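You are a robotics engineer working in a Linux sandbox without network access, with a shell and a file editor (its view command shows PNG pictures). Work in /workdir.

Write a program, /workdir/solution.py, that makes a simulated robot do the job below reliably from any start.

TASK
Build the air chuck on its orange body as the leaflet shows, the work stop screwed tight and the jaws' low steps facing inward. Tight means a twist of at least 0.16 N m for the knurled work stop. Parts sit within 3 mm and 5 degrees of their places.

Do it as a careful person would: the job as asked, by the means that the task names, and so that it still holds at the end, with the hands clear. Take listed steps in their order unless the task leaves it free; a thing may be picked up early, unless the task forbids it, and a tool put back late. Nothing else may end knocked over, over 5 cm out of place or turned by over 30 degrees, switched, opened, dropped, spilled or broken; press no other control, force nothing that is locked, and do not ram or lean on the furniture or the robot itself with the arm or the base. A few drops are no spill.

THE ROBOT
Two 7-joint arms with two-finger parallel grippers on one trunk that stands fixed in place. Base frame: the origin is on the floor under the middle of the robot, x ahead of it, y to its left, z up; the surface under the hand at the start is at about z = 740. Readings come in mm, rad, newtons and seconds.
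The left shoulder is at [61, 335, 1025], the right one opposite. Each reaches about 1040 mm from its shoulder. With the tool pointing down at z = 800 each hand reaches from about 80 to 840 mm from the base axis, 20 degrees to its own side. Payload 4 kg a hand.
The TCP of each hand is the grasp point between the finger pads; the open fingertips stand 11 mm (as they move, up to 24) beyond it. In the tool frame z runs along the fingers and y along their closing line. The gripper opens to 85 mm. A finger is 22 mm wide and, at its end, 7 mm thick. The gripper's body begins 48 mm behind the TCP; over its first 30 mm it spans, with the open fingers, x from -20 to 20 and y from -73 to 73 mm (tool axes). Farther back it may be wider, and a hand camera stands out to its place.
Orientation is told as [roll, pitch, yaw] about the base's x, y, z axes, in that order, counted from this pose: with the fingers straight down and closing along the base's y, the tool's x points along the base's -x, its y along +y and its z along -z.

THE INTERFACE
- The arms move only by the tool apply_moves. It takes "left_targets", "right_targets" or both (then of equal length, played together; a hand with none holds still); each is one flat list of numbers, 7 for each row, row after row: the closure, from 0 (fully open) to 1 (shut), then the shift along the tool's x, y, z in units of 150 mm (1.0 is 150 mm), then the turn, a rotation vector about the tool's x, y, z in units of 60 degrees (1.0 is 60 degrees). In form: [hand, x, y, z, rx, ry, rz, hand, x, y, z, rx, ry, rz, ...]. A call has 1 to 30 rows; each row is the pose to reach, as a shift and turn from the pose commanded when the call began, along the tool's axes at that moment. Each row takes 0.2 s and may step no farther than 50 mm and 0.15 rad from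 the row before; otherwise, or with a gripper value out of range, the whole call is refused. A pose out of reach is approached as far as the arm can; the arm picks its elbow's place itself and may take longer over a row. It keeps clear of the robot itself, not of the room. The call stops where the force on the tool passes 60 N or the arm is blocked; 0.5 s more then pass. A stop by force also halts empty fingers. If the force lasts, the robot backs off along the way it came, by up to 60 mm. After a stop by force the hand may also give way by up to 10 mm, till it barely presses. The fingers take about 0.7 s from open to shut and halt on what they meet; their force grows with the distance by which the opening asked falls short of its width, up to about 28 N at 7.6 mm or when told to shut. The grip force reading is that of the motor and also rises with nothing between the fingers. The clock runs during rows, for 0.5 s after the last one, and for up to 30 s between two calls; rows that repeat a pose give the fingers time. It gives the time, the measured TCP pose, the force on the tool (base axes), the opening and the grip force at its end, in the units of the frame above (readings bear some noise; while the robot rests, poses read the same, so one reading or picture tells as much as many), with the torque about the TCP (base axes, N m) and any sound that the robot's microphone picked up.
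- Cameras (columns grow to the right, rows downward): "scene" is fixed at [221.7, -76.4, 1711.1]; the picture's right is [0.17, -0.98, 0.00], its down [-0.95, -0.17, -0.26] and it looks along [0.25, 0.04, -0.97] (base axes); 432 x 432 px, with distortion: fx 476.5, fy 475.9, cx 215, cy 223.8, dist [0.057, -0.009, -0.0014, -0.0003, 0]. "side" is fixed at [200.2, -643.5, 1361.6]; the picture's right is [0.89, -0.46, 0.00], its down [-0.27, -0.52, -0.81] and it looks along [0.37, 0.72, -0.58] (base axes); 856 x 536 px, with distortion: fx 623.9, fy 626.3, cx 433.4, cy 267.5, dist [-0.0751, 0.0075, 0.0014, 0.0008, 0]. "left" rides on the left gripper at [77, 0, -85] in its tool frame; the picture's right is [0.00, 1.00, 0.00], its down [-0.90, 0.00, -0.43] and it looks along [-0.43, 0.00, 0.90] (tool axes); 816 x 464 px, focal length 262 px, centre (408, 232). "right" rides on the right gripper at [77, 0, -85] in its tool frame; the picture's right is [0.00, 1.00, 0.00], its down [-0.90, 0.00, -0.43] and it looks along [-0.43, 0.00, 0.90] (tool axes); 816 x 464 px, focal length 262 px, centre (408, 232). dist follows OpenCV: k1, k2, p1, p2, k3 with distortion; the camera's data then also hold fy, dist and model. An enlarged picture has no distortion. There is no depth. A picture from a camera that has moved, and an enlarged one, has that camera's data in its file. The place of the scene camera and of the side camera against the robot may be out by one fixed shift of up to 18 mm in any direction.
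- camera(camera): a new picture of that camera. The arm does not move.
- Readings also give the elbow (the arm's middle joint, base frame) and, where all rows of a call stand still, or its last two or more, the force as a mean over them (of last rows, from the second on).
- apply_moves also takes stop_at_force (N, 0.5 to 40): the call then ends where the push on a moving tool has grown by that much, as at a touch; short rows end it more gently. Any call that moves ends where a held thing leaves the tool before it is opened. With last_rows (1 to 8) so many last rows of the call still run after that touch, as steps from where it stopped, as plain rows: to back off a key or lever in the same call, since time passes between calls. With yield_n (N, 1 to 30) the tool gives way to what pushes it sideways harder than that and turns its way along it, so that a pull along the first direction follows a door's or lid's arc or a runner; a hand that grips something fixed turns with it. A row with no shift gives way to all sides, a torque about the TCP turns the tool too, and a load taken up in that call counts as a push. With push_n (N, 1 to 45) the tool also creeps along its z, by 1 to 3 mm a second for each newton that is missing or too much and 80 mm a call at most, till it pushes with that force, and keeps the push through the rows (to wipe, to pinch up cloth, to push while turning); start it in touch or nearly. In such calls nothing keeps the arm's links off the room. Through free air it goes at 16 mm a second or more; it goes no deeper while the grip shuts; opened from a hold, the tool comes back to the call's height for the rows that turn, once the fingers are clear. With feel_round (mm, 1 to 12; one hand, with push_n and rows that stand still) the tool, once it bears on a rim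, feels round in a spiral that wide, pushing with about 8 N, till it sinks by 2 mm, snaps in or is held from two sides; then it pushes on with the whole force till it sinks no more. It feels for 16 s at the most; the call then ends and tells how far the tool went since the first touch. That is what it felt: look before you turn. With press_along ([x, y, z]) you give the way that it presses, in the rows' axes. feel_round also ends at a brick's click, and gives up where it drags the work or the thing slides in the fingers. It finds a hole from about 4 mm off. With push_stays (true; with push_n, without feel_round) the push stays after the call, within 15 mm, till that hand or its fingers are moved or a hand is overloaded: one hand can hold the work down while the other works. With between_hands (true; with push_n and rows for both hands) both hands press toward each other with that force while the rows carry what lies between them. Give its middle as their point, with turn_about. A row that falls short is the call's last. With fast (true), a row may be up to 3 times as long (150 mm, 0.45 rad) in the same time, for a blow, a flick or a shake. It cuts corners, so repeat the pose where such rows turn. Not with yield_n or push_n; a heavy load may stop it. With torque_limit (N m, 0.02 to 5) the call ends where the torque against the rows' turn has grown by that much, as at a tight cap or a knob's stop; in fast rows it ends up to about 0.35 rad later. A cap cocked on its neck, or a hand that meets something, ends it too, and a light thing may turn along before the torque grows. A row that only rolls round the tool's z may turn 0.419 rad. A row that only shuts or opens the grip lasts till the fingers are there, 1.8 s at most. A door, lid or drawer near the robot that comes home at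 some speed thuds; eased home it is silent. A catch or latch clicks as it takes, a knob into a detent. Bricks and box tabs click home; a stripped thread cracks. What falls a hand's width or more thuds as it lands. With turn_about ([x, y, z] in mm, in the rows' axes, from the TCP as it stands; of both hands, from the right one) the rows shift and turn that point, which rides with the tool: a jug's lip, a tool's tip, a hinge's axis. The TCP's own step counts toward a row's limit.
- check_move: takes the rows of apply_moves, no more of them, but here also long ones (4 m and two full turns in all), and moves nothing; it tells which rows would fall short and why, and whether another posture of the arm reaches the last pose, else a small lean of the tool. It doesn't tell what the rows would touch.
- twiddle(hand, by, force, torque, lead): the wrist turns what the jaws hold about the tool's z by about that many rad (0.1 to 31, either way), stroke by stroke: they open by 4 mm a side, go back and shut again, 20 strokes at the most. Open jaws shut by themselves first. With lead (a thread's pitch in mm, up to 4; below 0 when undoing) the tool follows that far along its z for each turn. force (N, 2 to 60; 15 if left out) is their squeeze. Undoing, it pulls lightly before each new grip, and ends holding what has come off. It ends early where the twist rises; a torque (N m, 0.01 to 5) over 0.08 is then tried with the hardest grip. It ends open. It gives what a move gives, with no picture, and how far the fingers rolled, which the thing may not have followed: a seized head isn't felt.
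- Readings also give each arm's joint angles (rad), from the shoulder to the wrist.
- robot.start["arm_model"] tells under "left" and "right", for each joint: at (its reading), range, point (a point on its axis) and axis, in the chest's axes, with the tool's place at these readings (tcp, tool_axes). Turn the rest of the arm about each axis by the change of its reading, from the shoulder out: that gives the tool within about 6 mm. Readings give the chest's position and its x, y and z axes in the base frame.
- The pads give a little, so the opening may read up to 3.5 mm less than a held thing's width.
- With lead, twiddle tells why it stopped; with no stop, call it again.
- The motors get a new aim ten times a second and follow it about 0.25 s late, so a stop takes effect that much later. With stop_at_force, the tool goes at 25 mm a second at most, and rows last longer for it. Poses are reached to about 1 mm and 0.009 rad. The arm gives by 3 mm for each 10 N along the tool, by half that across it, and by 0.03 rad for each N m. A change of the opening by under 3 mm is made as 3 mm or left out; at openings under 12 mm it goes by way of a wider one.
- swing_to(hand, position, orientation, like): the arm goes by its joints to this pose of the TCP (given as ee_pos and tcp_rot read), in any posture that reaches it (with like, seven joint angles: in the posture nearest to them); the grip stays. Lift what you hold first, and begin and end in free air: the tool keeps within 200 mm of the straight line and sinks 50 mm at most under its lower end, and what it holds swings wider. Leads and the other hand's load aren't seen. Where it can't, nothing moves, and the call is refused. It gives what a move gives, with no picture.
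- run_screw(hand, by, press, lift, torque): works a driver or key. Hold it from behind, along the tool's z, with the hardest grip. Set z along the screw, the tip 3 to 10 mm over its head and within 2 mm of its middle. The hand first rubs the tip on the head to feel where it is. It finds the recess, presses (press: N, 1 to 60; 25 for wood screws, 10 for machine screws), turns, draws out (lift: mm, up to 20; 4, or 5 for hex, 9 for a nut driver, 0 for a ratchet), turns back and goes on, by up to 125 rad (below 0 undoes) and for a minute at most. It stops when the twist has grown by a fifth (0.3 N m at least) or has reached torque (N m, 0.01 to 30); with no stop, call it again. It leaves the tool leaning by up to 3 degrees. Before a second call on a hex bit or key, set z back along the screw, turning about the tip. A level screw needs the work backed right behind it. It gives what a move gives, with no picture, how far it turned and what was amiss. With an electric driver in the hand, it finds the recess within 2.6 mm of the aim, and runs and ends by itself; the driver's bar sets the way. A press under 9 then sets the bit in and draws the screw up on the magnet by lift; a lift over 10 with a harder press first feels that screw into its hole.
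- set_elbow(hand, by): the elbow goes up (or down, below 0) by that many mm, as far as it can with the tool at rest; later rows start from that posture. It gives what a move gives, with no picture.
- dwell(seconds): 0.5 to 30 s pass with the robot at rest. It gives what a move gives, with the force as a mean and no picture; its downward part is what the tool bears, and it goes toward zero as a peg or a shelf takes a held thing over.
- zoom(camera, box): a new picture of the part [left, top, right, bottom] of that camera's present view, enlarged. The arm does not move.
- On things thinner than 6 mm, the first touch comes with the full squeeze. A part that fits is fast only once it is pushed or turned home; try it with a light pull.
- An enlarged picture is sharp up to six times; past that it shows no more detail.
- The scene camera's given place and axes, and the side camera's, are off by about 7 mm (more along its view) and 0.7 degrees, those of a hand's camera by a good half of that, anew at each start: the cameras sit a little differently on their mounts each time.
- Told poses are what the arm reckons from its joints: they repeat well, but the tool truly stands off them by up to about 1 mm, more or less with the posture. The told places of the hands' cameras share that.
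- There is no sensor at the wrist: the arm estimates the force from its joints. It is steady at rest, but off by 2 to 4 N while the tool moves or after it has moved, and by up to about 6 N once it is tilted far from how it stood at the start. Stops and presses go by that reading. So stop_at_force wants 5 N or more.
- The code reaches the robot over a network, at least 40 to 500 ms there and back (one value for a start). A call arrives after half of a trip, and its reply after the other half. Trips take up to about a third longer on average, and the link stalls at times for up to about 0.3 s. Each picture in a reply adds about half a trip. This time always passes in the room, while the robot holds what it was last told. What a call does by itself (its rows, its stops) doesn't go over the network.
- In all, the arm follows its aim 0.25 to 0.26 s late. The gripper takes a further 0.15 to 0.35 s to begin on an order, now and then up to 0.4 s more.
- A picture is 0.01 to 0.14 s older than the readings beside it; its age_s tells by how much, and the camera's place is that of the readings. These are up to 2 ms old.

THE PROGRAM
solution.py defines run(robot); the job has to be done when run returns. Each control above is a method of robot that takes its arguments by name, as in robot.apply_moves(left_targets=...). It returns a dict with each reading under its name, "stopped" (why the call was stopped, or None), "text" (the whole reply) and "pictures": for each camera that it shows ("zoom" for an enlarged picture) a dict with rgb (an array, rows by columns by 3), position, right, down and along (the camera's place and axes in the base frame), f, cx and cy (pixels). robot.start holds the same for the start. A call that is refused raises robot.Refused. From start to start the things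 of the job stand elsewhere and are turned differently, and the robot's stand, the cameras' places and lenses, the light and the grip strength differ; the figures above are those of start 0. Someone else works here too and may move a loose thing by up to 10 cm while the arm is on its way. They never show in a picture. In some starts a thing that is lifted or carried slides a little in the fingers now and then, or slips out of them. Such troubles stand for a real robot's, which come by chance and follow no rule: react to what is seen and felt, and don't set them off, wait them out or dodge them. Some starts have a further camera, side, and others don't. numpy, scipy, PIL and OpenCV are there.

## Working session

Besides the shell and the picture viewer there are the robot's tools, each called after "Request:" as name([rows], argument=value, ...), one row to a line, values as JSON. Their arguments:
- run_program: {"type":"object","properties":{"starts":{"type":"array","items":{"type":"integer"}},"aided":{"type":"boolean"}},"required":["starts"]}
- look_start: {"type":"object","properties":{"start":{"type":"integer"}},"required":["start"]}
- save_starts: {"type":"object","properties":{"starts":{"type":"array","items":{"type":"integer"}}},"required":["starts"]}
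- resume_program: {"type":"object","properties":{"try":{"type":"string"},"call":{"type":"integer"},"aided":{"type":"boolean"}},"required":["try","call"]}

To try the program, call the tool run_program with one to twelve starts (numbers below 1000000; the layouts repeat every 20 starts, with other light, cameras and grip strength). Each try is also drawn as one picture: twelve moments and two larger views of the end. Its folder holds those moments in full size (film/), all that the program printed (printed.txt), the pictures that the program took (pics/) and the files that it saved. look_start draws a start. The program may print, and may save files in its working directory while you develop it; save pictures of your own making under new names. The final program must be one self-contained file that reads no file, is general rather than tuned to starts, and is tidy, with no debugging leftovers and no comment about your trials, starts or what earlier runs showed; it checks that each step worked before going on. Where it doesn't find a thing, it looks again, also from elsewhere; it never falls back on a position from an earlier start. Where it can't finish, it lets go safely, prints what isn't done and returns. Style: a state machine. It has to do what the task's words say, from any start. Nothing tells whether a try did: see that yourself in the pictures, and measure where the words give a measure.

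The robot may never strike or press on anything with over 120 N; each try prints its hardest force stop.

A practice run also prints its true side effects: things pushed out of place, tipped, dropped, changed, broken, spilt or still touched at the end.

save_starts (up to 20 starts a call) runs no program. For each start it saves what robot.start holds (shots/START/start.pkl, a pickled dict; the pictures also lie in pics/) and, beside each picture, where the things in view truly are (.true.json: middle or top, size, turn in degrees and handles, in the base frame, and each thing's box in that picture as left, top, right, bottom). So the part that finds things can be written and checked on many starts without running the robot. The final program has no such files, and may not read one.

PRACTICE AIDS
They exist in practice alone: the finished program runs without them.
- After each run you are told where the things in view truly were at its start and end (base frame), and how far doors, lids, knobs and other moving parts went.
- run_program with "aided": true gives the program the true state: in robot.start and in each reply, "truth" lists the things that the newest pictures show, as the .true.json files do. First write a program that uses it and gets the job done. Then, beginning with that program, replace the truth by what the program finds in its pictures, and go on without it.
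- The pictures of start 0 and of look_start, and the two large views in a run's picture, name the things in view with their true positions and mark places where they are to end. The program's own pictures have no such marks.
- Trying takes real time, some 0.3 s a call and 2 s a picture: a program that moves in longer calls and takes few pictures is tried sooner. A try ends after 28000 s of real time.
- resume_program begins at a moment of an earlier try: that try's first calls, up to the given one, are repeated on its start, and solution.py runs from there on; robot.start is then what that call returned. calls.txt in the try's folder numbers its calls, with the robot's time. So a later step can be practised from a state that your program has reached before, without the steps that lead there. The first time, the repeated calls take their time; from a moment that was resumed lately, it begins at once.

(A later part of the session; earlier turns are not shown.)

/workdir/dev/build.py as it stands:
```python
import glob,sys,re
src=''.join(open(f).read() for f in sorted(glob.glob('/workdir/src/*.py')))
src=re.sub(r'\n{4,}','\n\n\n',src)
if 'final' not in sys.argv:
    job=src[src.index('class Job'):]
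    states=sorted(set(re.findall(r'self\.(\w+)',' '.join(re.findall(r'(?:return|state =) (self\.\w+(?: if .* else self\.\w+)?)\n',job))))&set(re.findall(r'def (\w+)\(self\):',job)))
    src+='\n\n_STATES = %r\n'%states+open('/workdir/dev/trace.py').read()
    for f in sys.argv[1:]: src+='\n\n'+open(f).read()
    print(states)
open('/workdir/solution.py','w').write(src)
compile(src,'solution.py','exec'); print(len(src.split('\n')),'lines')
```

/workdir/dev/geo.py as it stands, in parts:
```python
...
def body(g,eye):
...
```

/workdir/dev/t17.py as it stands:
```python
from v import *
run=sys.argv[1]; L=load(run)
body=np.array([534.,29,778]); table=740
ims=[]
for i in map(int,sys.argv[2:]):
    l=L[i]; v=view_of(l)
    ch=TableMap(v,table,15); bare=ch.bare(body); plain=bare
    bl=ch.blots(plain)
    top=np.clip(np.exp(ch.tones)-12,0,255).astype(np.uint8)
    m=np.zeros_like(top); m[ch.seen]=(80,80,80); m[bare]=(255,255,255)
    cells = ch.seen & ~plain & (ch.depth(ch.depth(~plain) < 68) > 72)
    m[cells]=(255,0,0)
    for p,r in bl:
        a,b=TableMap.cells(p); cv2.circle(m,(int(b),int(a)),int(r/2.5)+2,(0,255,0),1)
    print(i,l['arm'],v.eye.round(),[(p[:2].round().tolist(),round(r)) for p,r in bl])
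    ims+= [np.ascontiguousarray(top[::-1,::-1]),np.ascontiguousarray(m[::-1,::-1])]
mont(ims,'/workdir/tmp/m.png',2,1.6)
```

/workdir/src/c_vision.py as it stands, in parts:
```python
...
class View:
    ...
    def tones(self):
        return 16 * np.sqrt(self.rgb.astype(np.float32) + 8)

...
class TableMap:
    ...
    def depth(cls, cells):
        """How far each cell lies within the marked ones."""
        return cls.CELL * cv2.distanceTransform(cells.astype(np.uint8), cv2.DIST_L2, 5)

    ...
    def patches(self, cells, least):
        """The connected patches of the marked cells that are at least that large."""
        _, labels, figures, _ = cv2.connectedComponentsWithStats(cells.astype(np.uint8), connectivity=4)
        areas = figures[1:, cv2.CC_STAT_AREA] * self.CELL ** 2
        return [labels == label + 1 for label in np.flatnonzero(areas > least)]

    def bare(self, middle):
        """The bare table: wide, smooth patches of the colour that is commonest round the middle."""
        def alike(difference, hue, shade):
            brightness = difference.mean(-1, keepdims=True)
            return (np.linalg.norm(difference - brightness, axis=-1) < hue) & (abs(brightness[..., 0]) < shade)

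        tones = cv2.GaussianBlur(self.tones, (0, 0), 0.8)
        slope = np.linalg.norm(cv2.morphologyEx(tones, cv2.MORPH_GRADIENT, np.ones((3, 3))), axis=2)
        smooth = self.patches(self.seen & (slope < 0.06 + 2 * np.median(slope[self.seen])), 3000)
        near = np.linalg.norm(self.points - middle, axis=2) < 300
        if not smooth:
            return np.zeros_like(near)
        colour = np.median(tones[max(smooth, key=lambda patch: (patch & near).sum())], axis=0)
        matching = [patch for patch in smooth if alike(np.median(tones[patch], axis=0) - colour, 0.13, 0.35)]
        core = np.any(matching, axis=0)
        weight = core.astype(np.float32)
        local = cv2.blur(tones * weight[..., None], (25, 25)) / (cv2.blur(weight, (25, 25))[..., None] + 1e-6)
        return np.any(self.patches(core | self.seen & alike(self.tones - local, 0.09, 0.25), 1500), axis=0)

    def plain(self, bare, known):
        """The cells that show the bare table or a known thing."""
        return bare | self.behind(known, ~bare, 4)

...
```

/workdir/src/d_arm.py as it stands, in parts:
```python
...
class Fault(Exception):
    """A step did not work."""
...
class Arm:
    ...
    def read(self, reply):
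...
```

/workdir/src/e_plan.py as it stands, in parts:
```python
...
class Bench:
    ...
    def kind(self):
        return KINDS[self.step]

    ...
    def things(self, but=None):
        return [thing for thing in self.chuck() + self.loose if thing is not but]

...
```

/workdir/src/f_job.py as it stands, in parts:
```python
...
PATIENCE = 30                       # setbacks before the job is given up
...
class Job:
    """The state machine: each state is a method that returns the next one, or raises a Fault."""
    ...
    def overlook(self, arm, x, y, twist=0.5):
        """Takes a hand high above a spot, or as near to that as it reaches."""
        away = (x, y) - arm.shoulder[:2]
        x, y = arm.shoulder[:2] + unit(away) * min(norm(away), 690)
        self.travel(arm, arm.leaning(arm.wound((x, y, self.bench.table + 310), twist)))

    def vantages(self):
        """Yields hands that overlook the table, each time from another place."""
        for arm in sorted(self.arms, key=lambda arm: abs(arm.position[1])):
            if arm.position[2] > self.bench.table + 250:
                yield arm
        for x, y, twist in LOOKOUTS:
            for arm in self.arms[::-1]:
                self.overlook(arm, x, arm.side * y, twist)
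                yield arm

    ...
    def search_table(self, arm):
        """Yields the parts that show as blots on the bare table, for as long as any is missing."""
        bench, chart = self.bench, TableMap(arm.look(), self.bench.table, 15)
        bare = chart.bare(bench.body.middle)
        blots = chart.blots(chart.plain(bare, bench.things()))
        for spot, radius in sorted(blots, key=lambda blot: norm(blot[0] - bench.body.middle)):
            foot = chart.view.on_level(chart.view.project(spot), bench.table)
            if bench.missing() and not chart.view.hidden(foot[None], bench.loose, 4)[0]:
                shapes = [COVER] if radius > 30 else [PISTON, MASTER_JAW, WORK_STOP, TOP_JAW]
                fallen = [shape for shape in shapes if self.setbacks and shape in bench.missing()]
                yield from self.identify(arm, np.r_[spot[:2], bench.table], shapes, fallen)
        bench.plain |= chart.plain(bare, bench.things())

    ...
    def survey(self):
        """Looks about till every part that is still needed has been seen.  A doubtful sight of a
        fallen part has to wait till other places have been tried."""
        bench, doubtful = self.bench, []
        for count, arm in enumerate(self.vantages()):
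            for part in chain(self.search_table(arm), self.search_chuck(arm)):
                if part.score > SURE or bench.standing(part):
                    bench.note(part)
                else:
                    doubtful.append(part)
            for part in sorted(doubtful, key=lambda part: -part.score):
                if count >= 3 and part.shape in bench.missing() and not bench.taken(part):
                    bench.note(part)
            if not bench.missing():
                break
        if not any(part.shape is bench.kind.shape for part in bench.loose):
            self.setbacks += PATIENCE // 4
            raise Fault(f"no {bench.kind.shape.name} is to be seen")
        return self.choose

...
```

View /workdir/tmp/m.png

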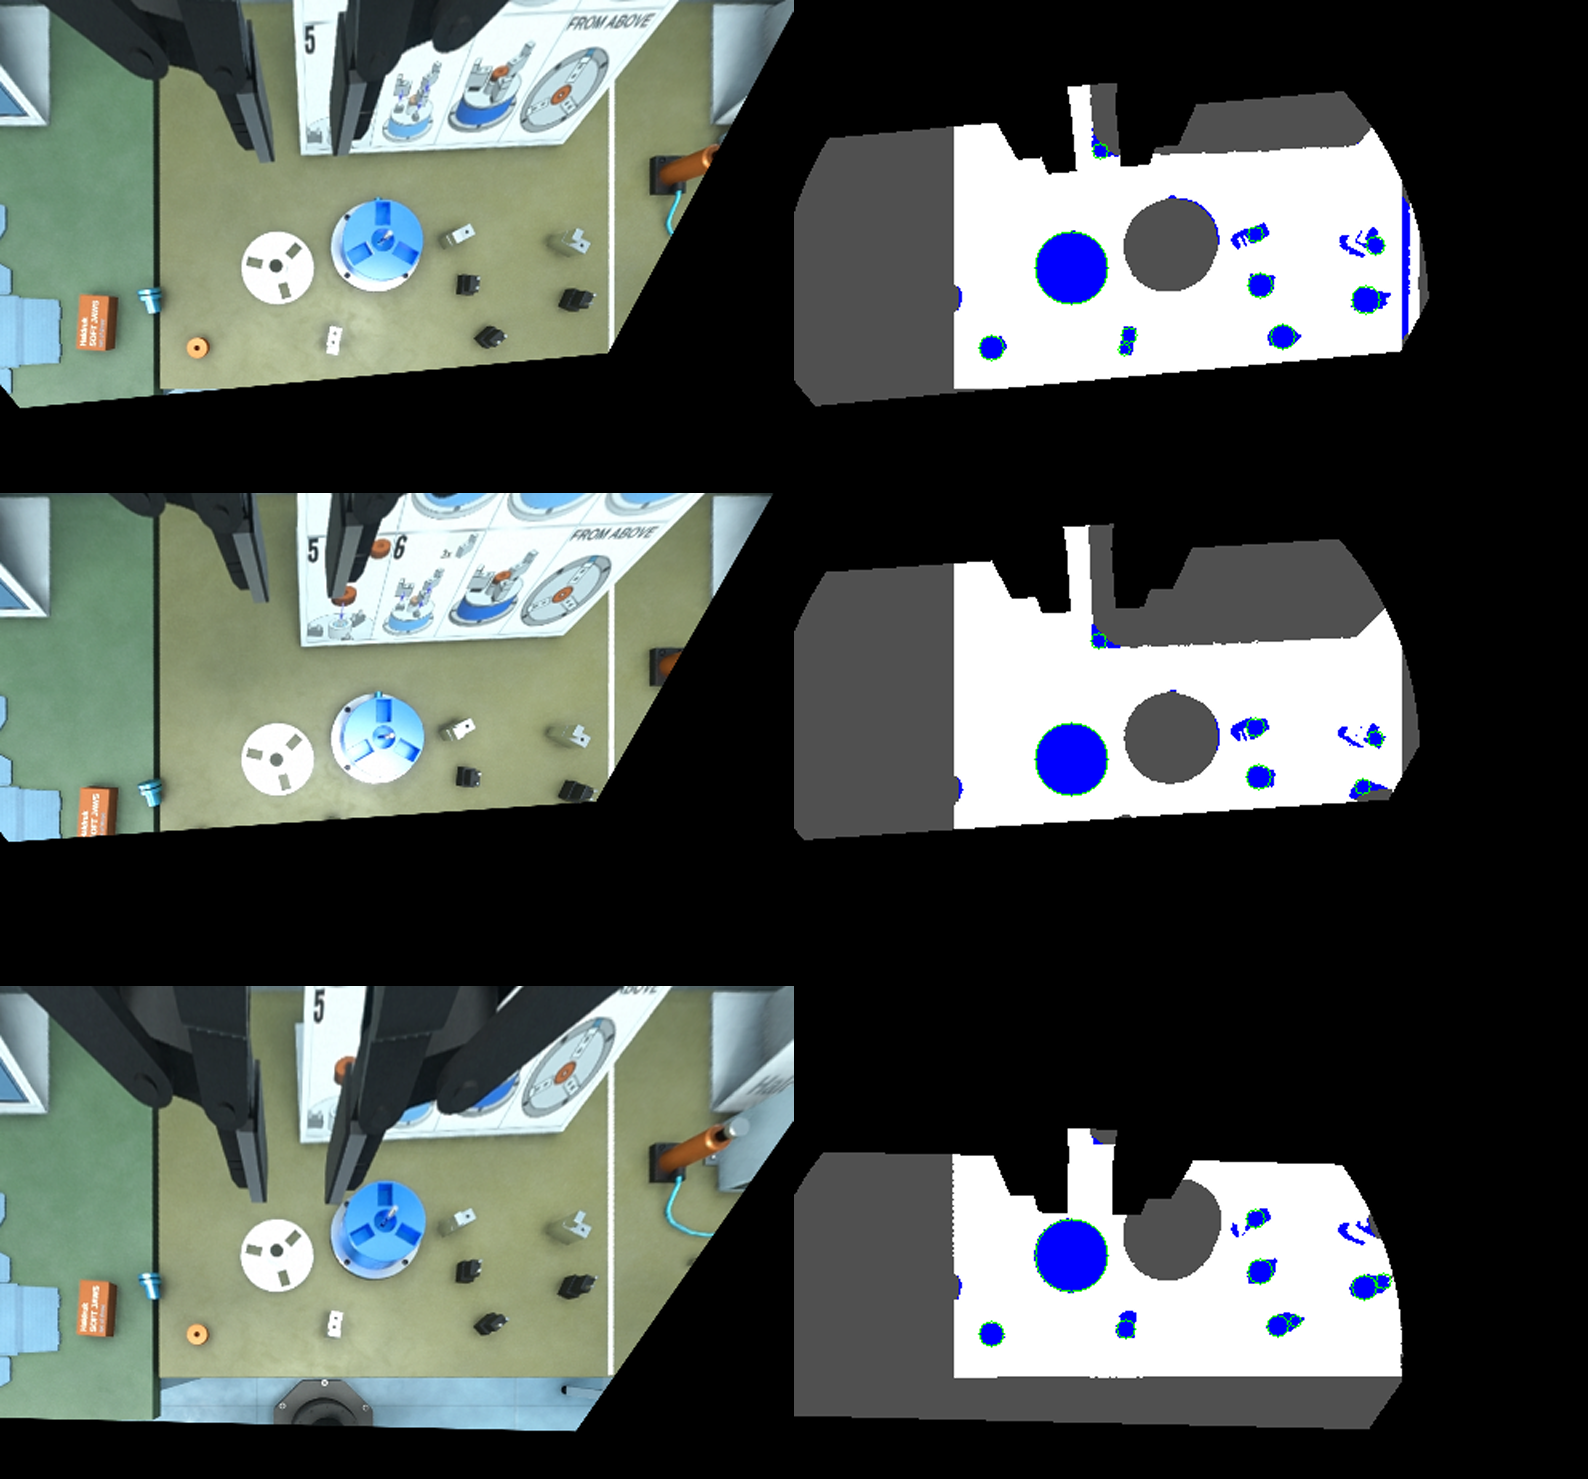

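```bash
cd /workdir && cp -r src tmp/v4 && python3 - <<'EOF'
import re
p='src/c_vision.py'; s=open(p).read()
old=s[s.index('    def bare(self, middle):'):s.index('        def alike(difference')]
s=s.replace(old,'''    def bare(self, middle, wide=np.inf):
        """The bare table: smooth patches of the colour that is commonest round the middle, and those
        of any colour that are wider than the given area."""
''')
s=s.replace('''        smooth = self.patches(self.seen & (slope < 0.06 + 2 * np.median(slope[self.seen])), 3000)
''','''        even = self.seen & (slope < 0.06 + 2 * np.median(slope[self.seen]))
        smooth = self.patches(even, 3000)
''')
s=s.replace('''        core = np.any(matching, axis=0)
''','''        core = np.any(matching + self.patches(even, wide), axis=0)
''')
open(p,'w').write(s)
EOF
python3 dev/build.py
sed -i 's/bare=ch.bare(body)/bare=ch.bare(body,14000)/' dev/t17.py && python3 dev/t17.py 019_start7 19 46 62
```

```text
['aim', 'calibrate', 'carry', 'check', 'choose', 'find_body', 'finish', 'give_up', 'insert', 'inspect', 'level', 'pick', 'recover', 'release', 'screw', 'set_down', 'survey', 'unscrew']
1689 lines
19 left [ 432.  134. 1136.] [([500.0, 185.0], 55), ([422.0, 465.0], 34), ([425.0, 548.0], 26), ([375.0, 548.0], 25), ([478.0, 618.0], 19), ([452.0, 375.0], 18), ([450.0, -275.0], 18), ([392.0, -145.0], 16), ([375.0, 310.0], 16), ([472.0, -110.0], 16), ([572.0, 618.0], 11), ([535.0, -290.0], 11), ([380.0, 488.0], 10), ([552.0, -102.0], 10), ([395.0, 95.0], 9), ([325.0, 608.0], 9), ([682.0, 140.0], 8), ([375.0, 458.0], 7), ([372.0, 102.0], 6)]
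46 left [ 512.  148. 1135.] [([502.0, 185.0], 54), ([430.0, 462.0], 32), ([702.0, 130.0], 22), ([740.0, 135.0], 19), ([488.0, 618.0], 18), ([452.0, 378.0], 18), ([730.0, -110.0], 18), ([475.0, -108.0], 15), ([748.0, -272.0], 14), ([775.0, -155.0], 14), ([730.0, -142.0], 14), ([552.0, -102.0], 12), ([690.0, 88.0], 12), ([688.0, 50.0], 11), ([580.0, 618.0], 11), ([740.0, -170.0], 11), ([790.0, -180.0], 10), ([775.0, -125.0], 10), ([535.0, -290.0], 10), ([460.0, -270.0], 9), ([685.0, -88.0], 8), ([762.0, -10.0], 8), ([445.0, 532.0], 8), ([732.0, 550.0], 7), ([750.0, -38.0], 7), ([720.0, 60.0], 7), ([685.0, -65.0], 7), ([688.0, -122.0], 7), ([725.0, -202.0], 7), ([688.0, -152.0], 7), ([718.0, -40.0], 6)]
62 left [ 343.  175. 1136.] [([498.0, 185.0], 55), ([415.0, 465.0], 34), ([372.0, 548.0], 24), ([422.0, 548.0], 24), ([322.0, 618.0], 18), ([452.0, 378.0], 18), ([448.0, -272.0], 17), ([478.0, 618.0], 16), ([375.0, 310.0], 16), ([472.0, -110.0], 16), ([388.0, -138.0], 14), ([382.0, 100.0], 12), ([555.0, -102.0], 11), ([298.0, -308.0], 10), ([568.0, 618.0], 9), ([298.0, -282.0], 9), ([298.0, 372.0], 9), ([295.0, -260.0], 8), ([458.0, -302.0], 8), ([395.0, -165.0], 7)]
```

View /workdir/tmp/m.png

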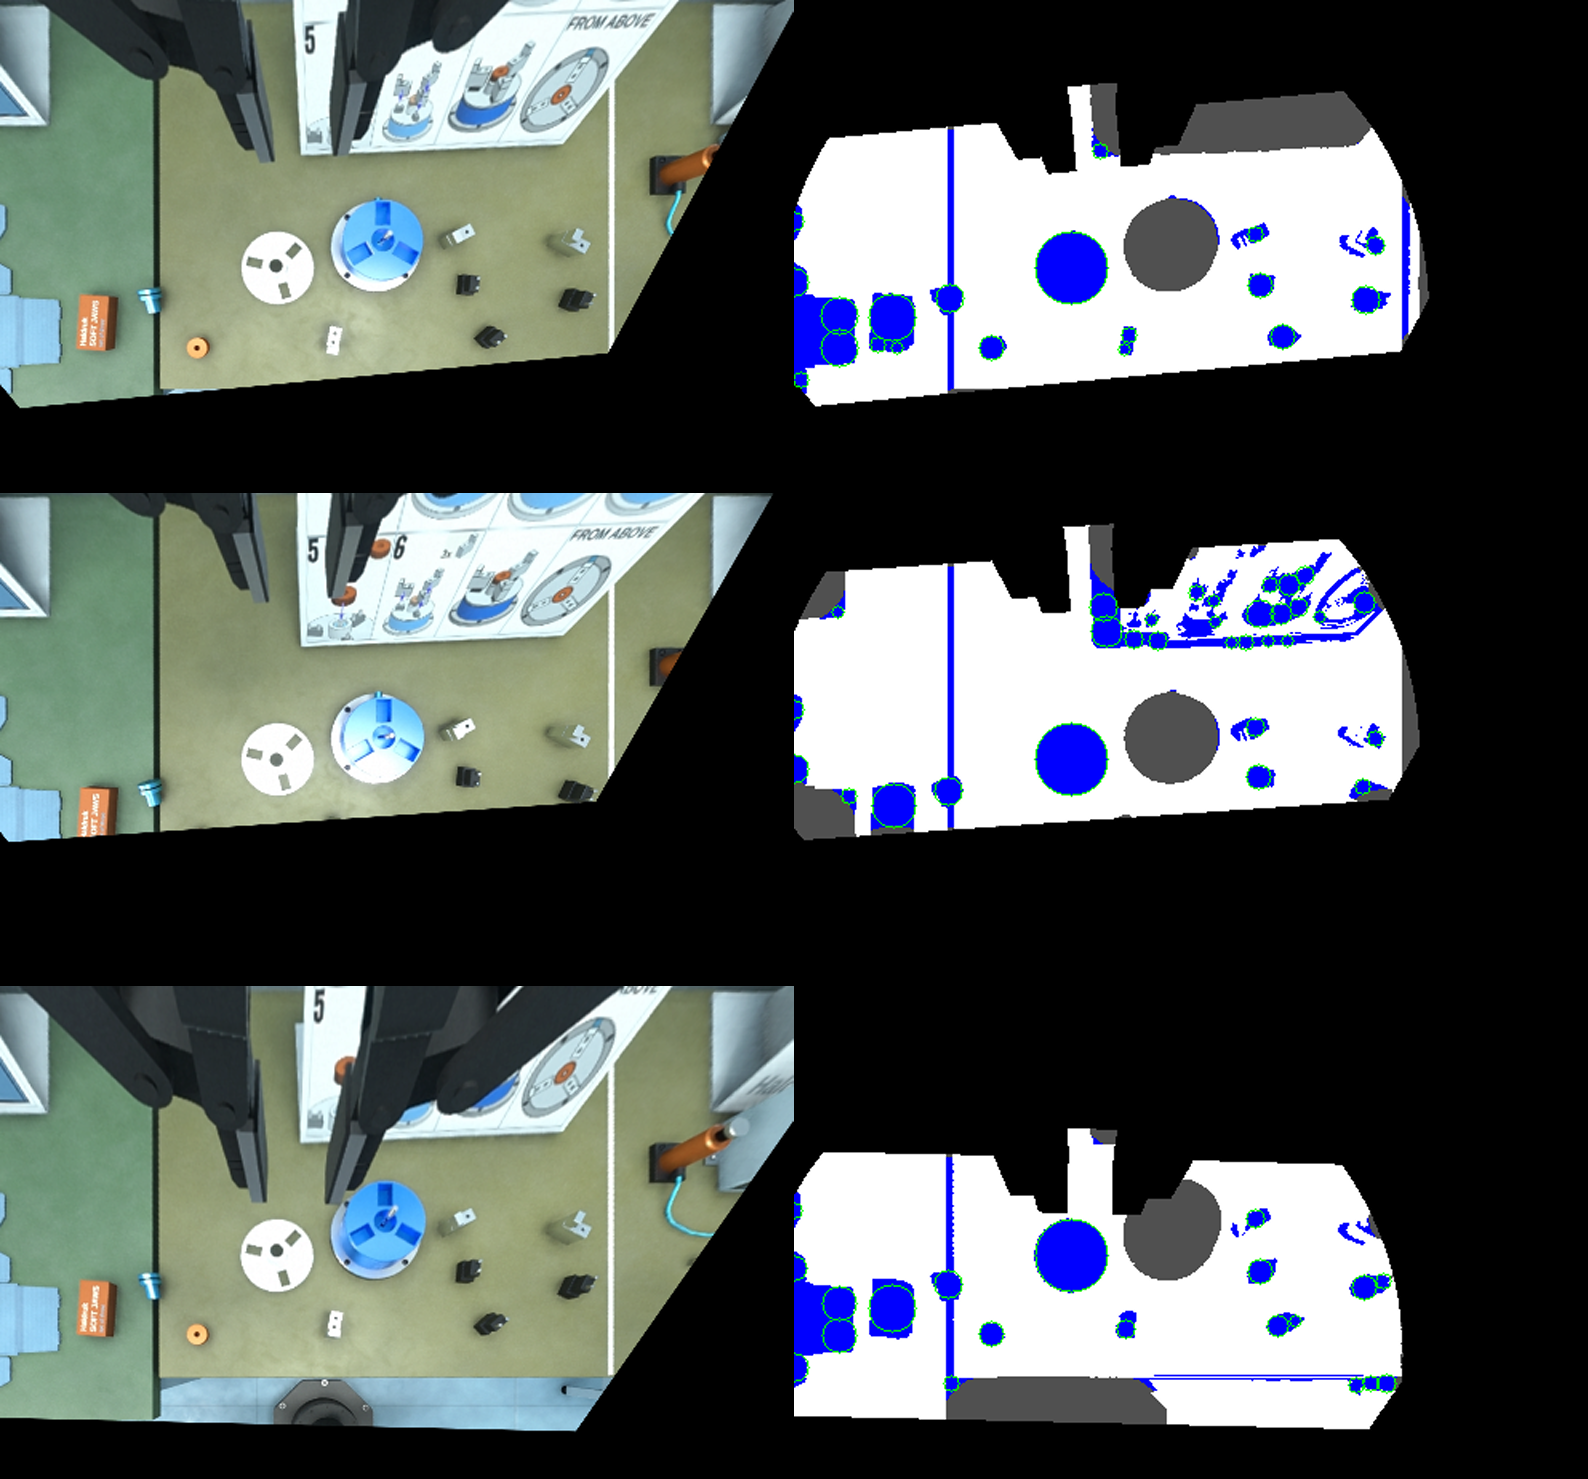

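```bash
cd /workdir && python3 - <<'EOF'
p='src/c_vision.py'; s=open(p).read()
s=s.replace('''        """The bare table: smooth patches of the colour that is commonest round the middle, and those
        of any colour that are wider than the given area."""
''','''        """The bare table: smooth patches of the colour that is commonest round the middle, and those
        of any colour that hold a circle so wide."""
''')
s=s.replace('''        even = self.seen & (slope < 0.06 + 2 * np.median(slope[self.seen]))
        smooth = self.patches(even, 3000)
''','''        smooth = self.patches(self.seen & (slope < 0.06 + 2 * np.median(slope[self.seen])), 3000)
''')
s=s.replace('''        matching = [patch for patch in smooth if alike(np.median(tones[patch], axis=0) - colour, 0.13, 0.35)]
        core = np.any(matching + self.patches(even, wide), axis=0)
''','''        core = np.any([patch for patch in smooth if 2 * self.depth(patch).max() > wide
                       or alike(np.median(tones[patch], axis=0) - colour, 0.13, 0.35)], axis=0)
''')
open(p,'w').write(s)
EOF
python3 dev/build.py >/dev/null
sed -i 's/bare=ch.bare(body,14000)/bare=ch.bare(body,90)/' dev/t17.py && python3 dev/t17.py 019_start7 46 68 81 104
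```

```text
46 left [ 512.  148. 1135.] [([502.0, 185.0], 54), ([430.0, 462.0], 32), ([488.0, 618.0], 18), ([452.0, 378.0], 18), ([475.0, -108.0], 15), ([552.0, -102.0], 12), ([580.0, 618.0], 11), ([535.0, -290.0], 10), ([688.0, 142.0], 9), ([460.0, -270.0], 9), ([445.0, 532.0], 8), ([732.0, 550.0], 7)]
68 right [ 489. -302. 1137.] [([650.0, -438.0], 25), ([552.0, -100.0], 13), ([678.0, -465.0], 13), ([398.0, -508.0], 11), ([705.0, -265.0], 9), ([492.0, -510.0], 9), ([542.0, -262.0], 9), ([450.0, -282.0], 9), ([445.0, -510.0], 9), ([548.0, -72.0], 9), ([610.0, -525.0], 7), ([610.0, -438.0], 7), ([448.0, -488.0], 7), ([652.0, -502.0], 7), ([402.0, -482.0], 7), ([492.0, -485.0], 7)]
81 left [ 491.  305. 1135.] [([505.0, 192.0], 51), ([402.0, 468.0], 29), ([445.0, 460.0], 19), ([455.0, 382.0], 15), ([485.0, 618.0], 14), ([322.0, 618.0], 14), ([688.0, 148.0], 9), ([858.0, 155.0], 9), ([385.0, 318.0], 8), ([425.0, 530.0], 7), ([382.0, 530.0], 7)]
104 right [ 672. -170. 1137.] [([650.0, -435.0], 29), ([542.0, -265.0], 15), ([450.0, -280.0], 14), ([392.0, -148.0], 14), ([552.0, -100.0], 11), ([482.0, -115.0], 11), ([378.0, 105.0], 9), ([358.0, 118.0], 8), ([535.0, -80.0], 8), ([415.0, 85.0], 8), ([500.0, -480.0], 7)]
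```

View /workdir/tmp/m.png

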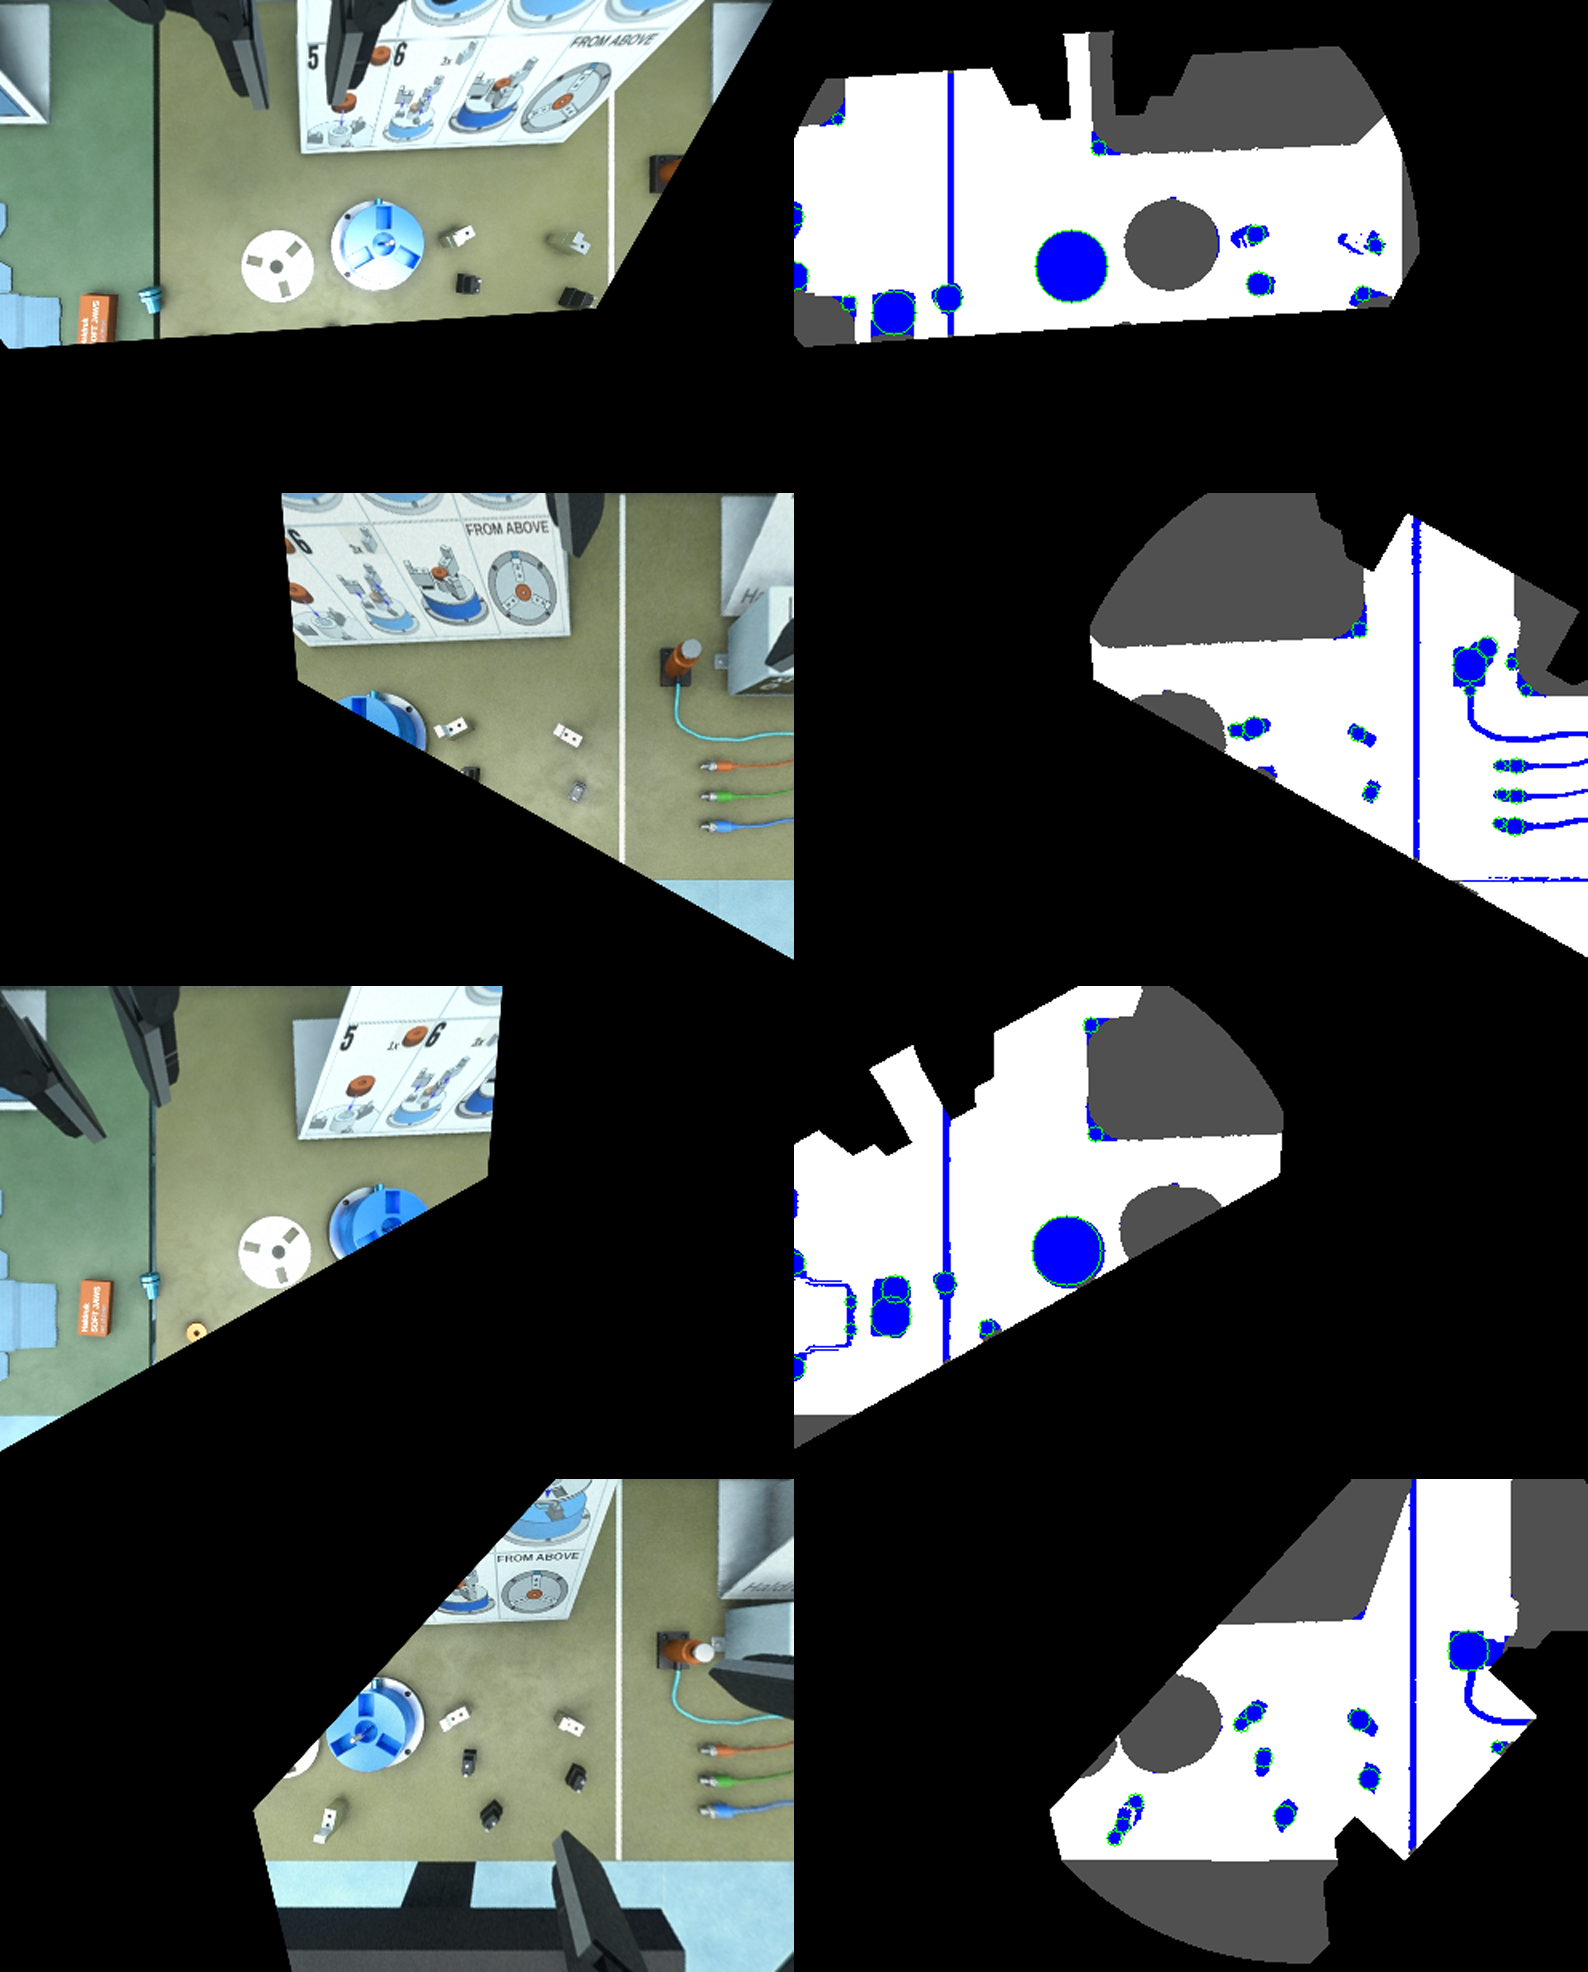

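```bash
cd /workdir && python3 - <<'EOF'
p='src/f_job.py'; s=open(p).read()
s=s.replace('''        blots = chart.blots(chart.plain(bare, bench.things()))
''','''        ground = chart.bare(bench.body.middle, 90) if self.setbacks else bare       # a part may roll far
        blots = chart.blots(chart.plain(ground, bench.things()))
''')
s=s.replace('''                self.overlook(arm, x, arm.side * y, twist)
''','''                self.overlook(arm, x, arm.side * y, twist + 0.3 * (self.setbacks % 3))
''')
s=s.replace('''            self.setbacks += PATIENCE // 4
            raise Fault(f"no {bench.kind.shape.name} is to be seen")''','''            self.setbacks += PATIENCE // 3
            raise Fault(f"no {bench.kind.shape.name} is to be seen")''')
open(p,'w').write(s)
EOF
cat > dev/resume.py <<'EOF'
# ---- development hook: begins as after a setback
_fb0 = Job.find_body
def find_body(self):
    r = _fb0(self); self.setbacks = max(self.setbacks, 1); return r
Job.find_body = find_body
EOF
grep -n "left the tool" runs/019_start7/calls.txt | head; sed -n 25,60p runs/019_start7/calls.txt | cut -c1-170; cat src/d_arm.py
```

```text
25 53.4 s apply_moves
26 53.9 s zoom
27 59.8 s apply_moves
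28 62.5 s apply_moves
29 62.9 s zoom
30 65.4 s apply_moves
31 69.0 s apply_moves
32 74.2 s apply_moves
33 76.2 s apply_moves
34 77.9 s apply_moves
35 78.3 s zoom
36 80.3 s apply_moves
37 83.0 s apply_moves
38 84.7 s apply_moves
39 86.6 s apply_moves
40 88.9 s apply_moves
41 90.4 s apply_moves
42 91.9 s apply_moves
43 93.7 s apply_moves
44 96.2 s apply_moves
45 96.7 s camera
46 97.9 s zoom
47 126.1 s zoom
48 132.3 s zoom
49 133.3 s zoom
50 134.2 s zoom
51 139.2 s zoom
52 143.6 s zoom
53 146.5 s camera
54 147.7 s zoom
55 152.8 s zoom
56 157.9 s zoom
57 168.4 s apply_moves
58 173.8 s apply_moves
59 177.4 s apply_moves
60 177.9 s camera


# -------------------------------------------------------------------------------------- arms

class Fault(Exception):
    """A step did not work."""


DOWN = np.diag([-1.0, 1, -1, 1])        # turns an upright pose into a tool that points down
OPEN, SHUT = 85.0, 0.0


def pointing_down(x, y, z, yaw=0.0):
    return upright(x, y, z, yaw) @ DOWN


def slant_of(tool):
    return tilt_of(tool @ DOWN)


def backed(tool, by):
    return tool @ pose((0, 0, -by))


def told_pose(picture):
    result = pose(picture["position"])
    result[:3, :3] = Rotation.from_matrix(np.c_[picture["right"], picture["down"], picture["along"]]).as_matrix()
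    return result


class Arm:
    """One arm with its gripper and its camera."""
    WRIST = (0, 0, -310)                # the wrist's middle in the tool frame
    NEAREST, FARTHEST = 265, 716        # its distance from the shoulder

    def __init__(self, robot, name):
        self.robot, self.name, start = robot, name, robot.start
        self.side = 1 if name == "left" else -1
        self.shoulder = np.add(start["chest position"], start["arm_model"][name]["point"][1])
        self.posture = start[name + "_joint angles"]
        self.asked = OPEN
        self.read(start)
        self.lens = start["pictures"][name]
        self.told_mount = inverse(self.tool) @ told_pose(self.lens)
        self.mount = self.told_mount

    def read(self, reply):
        self.stopped, self.opening = reply["stopped"], reply[self.name + "_grip_width"]
        self.tool = pose(reply[self.name + "_ee_pos"])
        self.tool[:3, :3] = Rotation.from_euler("xyz", reply[self.name + "_tcp_rot"]).as_matrix() @ DOWN[:3, :3]
        self.commanded, self.at_limit = self.tool.copy(), "out of reach" in reply["text"]
        *_, bend, roll = reply[self.name + "_joint angles"]
        self.flipped = bend < 0                 # a wrist that is bent backward soon meets its stops
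        rough = self.bearing(self.tool) + self.side * (2.65 - roll) / 0.87
        self.yaw = rough + wrap(yaw_of(self.tool @ DOWN) - rough)       # counts the wrist's full turns

    @property
    def position(self):
        return self.tool[:3, 3]

    # reach

    def bearing(self, tool):
        x, y, _ = apply(tool, self.WRIST) - self.shoulder
        return np.arctan2(y, x)

    def stretch(self, tool):
        return norm(apply(tool, self.WRIST) - self.shoulder)

    def twist(self, tool):
        """How far the wrist is wound from where the camera faces the shoulder: 0 to a full turn."""
        return (self.side * (yaw_of(tool @ DOWN) - self.bearing(tool)) + 0.1) % TAU - 0.1

    def wound(self, point, twist):
        """The tool pointing down at a point with that twist of the wrist."""
        return pointing_down(*point, self.bearing(pointing_down(*point)) + self.side * twist)

    def reaches(self, tool):
        return self.NEAREST <= self.stretch(tool) <= self.FARTHEST

    def strain(self, tool):
        """What speaks against a pose: full stretch, a slant (most of all in the arm's plane), the wrist's stops."""
        slant, twist = slant_of(tool), self.twist(tool)
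        along = (spin(-self.bearing(tool)) @ tool)[0, 2]
        return (max(0, self.stretch(tool) - 680) / 20 + 4 * slant + 6 * along ** 2
                + 8 * max(0, 0.25 + slant - twist, twist - 5.9 + slant))

    def leaning(self, tool):
        """The pose, leaned about the TCP as far as it takes to bring the wrist within reach, up to a limit."""
        axis = unit(np.cross(tool[:3, 3] - self.shoulder, (0, 0, 1)))
        way = 1 if self.stretch(tool) > self.FARTHEST else -1
        for angle in np.arange(0, 0.5, 0.005):
            leaned = turned(tool, way * angle * axis, tool[:3, 3])
            if self.reaches(leaned):
                break
        return leaned

    # motion

    def path(self, *targets, step=35.0, turn=0.12):
        """Poses along straight lines through the targets, turning the way that the wrist can go."""
        def coordinates(tool, yaw):
            return np.r_[tool[:3, 3], lean_of(tool @ DOWN), yaw + wrap(yaw_of(tool @ DOWN) - yaw)]

        way = [coordinates(self.commanded, self.yaw)]
        for target in targets:
            end = coordinates(target, way[-1][6])
            twist = self.side * (end[6] - self.bearing(target))
            if not -0.25 < twist < TAU - 0.05 and abs(end[6] - way[-1][6]) > 0.05:
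                end[6] += self.side * (self.twist(target) - twist)
            change = end - way[-1]
            count = int(np.ceil(max(norm(change[:3]) / step, norm(change[3:]) / turn, 1)))
            way += list(np.linspace(way[-1], end, count + 1)[1:])
        return [pose(at[:3], at[3:6]) @ pointing_down(0, 0, 0, at[6]) for at in way[1:]]

    def rows(self, poses):
        steps = [inverse(self.commanded) @ target for target in poses]
        rows = [(1 - self.asked / OPEN, *step[:3, 3] / 150, *turn_of(step) / (np.pi / 3)) for step in steps]
        return {self.name + "_targets": np.ravel(rows).tolist()}

    def can_pass(self, *targets):
        """Asks the robot whether its joints allow a way through the targets."""
        try:
            reply = self.robot.check_move(**self.rows(self.path(*targets, step=400, turn=0.8)))
        except self.robot.Refused:
            return False
        return "fall short" not in reply["text"]

    def send(self, poses, **options):
        """Moves through the poses in one call.  True if nothing stopped the arm on its way."""
        self.read(self.robot.apply_moves(**self.rows(poses), **options))
        arrived = not self.stopped and not self.at_limit and close(self.tool, poses[-1], 8, 0.05)
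        if arrived:
            self.commanded = between(poses[-1], self.tool, 0.25)
        return arrived

    def follow(self, poses, **options):
        for first in range(0, len(poses), 20):
            stage = poses[first:first + 20]
            if not self.send(stage + 2 * stage[-1:], **options):
                raise Fault(f"the {self.name} arm stopped short: {self.stopped or 'out of reach'}")

    def go(self, target, step=35.0, **options):
        self.follow(self.path(target, step=step), **options)

    def rise_to(self, z):
        if self.position[2] < z - 2:
            way = self.path(raised(self.commanded, z - self.commanded[2, 3]), step=20)
            self.follow([self.leaning(tool) for tool in way])

    def straighten(self):
        """Eases the wrist: the tool rises a little while it turns to point down."""
        target = self.leaning(pointing_down(*self.position + (0, 0, 30), self.yaw))
        self.send(self.path(target, step=5), stop_at_force=15)

    def swing(self, target):
        """Goes by the joints to a pose, in the posture that the arm began in."""
        angles = Rotation.from_matrix((target @ DOWN)[:3, :3]).as_euler("xyz")
        self.read(self.robot.swing_to(hand=self.name, position=target[:3, 3].tolist(), orientation=angles.tolist(),
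                                      like=list(self.posture)))

    def set_fingers(self, opening):
        self.asked = float(np.clip(opening, SHUT, OPEN))
        self.send([self.commanded])

    def twiddle(self, by, **options):
        self.read(self.robot.twiddle(hand=self.name, by=by, force=20, **options))
        self.asked = self.opening

    # sight

    def view(self, picture, known=()):
        self.tool[:3, :3] = told_pose(picture)[:3, :3] @ self.told_mount[:3, :3].T
        return View(picture, self.tool @ self.mount, [Fit(gripper(self.opening), self.tool.copy())], known)

    def look(self):
        return self.view(self.robot.camera(camera=self.name)["pictures"][self.name])

    def zoom(self, point, radius, known=()):
        """An enlarged view of what lies within that radius of a point."""
        whole = View(self.lens, self.tool @ self.mount)
        half = whole.size / 2 * np.clip(2 * radius * whole.scale(point) / whole.size[1], 1 / 6, 1)
        middle = np.clip(whole.project(point), half, whole.size - half)
        box = [int(round(edge)) for edge in (*(middle - half), *(middle + half))]
        return self.view(self.robot.zoom(camera=self.name, box=box)["pictures"]["zoom"], known)

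    def calibrate(self):
        """Finds where the camera truly sits from the look of the open fingers."""
        pads = finger_pads(self.opening - 0.2)
        view = self.zoom(apply(self.tool, pads.middle), 42)
        view.screens = []
        sight = unit(apply(self.tool, pads.middle) - view.eye)
        guesses = [shifted(self.tool, depth * sight) for depth in np.arange(-16, 17, 4)]
        fit = view.search(pads, guesses, 14, (0.005, 0.005, 0.005, 10, 10, 10), keep=4)[0]
        if fit.score < 0.6:
            raise Fault(f"the {self.name} camera does not show the fingers clearly")
        self.mount = shifted(self.mount, pads.middle - apply(inverse(self.tool) @ fit.pose, pads.middle))
```

```bash
cd /workdir && python3 dev/s.py 019_start19; grep -n "work stop" runs/019_start19/trace.txt | grep -v "#" | head -20
```

```text
019_start19 OK cpu 172 gaps -1.3..0.3 miss 0.8 ['pick#32 piston 0.38', 'pick#34 master jaw 0.37', 'pick#48 master jaw 0.65', 'pick#52 master jaw 0.37', 'pick#65 cover 0.18', 'pick#70 work stop 0.69', 'pick#70 work stop 0.69']
  !! Setback in check: lost on purpose [left piston 0]
    pick left piston 0 cost 7.4 margin 2.9 w 20 slants 1 0
  !! Setback in check: lost on purpose [right master jaw 1]
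    pick right master jaw None cost 2.0 margin 6.0 w 14 slants 15 15
  !! Setback in check: lost on purpose [left cover 0]
  !! Setback in pick: the fingers do not hold the work stop [left work stop 0]
    pick left work stop 0 cost 5.2 margin 6.0 w 32 slants 2 0
    tw ['fingers rolled: 17.628', 'strokes: 6']
  !! Setback in check: lost on purpose [left work stop 0]
    pick left work stop 0 cost 6.9 margin 3.5 w 32 slants 1 0
    tw ['fingers rolled: -13.09', 'strokes: 5']
    tw ['fingers rolled: -5.76', 'strokes: 3', 'stopped: it has come off its thread and is still held']
    tw ['fingers rolled: 16.232', 'strokes: 6']
    tw ['fingers rolled: 16.581', 'strokes: 6']
    tw ['fingers rolled: 0.716', 'strokes: 2', 'stopped: the twist at the wrist rose to the torque asked for']
  !! Setback in check: lost on purpose [left top jaw 0]
    pick left top jaw 0 cost 3.9 margin 4.0 w 18 slants 2 0
    pick right top jaw None cost 1.4 margin 6.0 w 18 slants 8 8
382:== pick ('left', 'work stop', 0, 'cost 5.2 margin 6.0 w 32 slants 0 0') cpu 103
393:!! Setback in pick: the fingers do not hold the work stop
415:== pick ('left', 'work stop', 0, 'cost 5.2 margin 6.0 w 32 slants 2 0') cpu 119
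453:== pick ('left', 'work stop', 0, 'cost 6.9 margin 3.5 w 32 slants 1 0') cpu 126
473:== pick ('left', 'work stop', 0, 'cost 6.0 margin 4.3 w 32 slants 0 0') cpu 130
509:== pick ('left', 'work stop', 0, 'cost 7.0 margin 3.3 w 32 slants 0 0') cpu 134
528:== pick ('left', 'work stop', 0, 'cost 8.5 margin 2.0 w 32 slants 0 0') cpu 138
698:!! The chuck is built: all parts are in their places and the work stop is tight.
```

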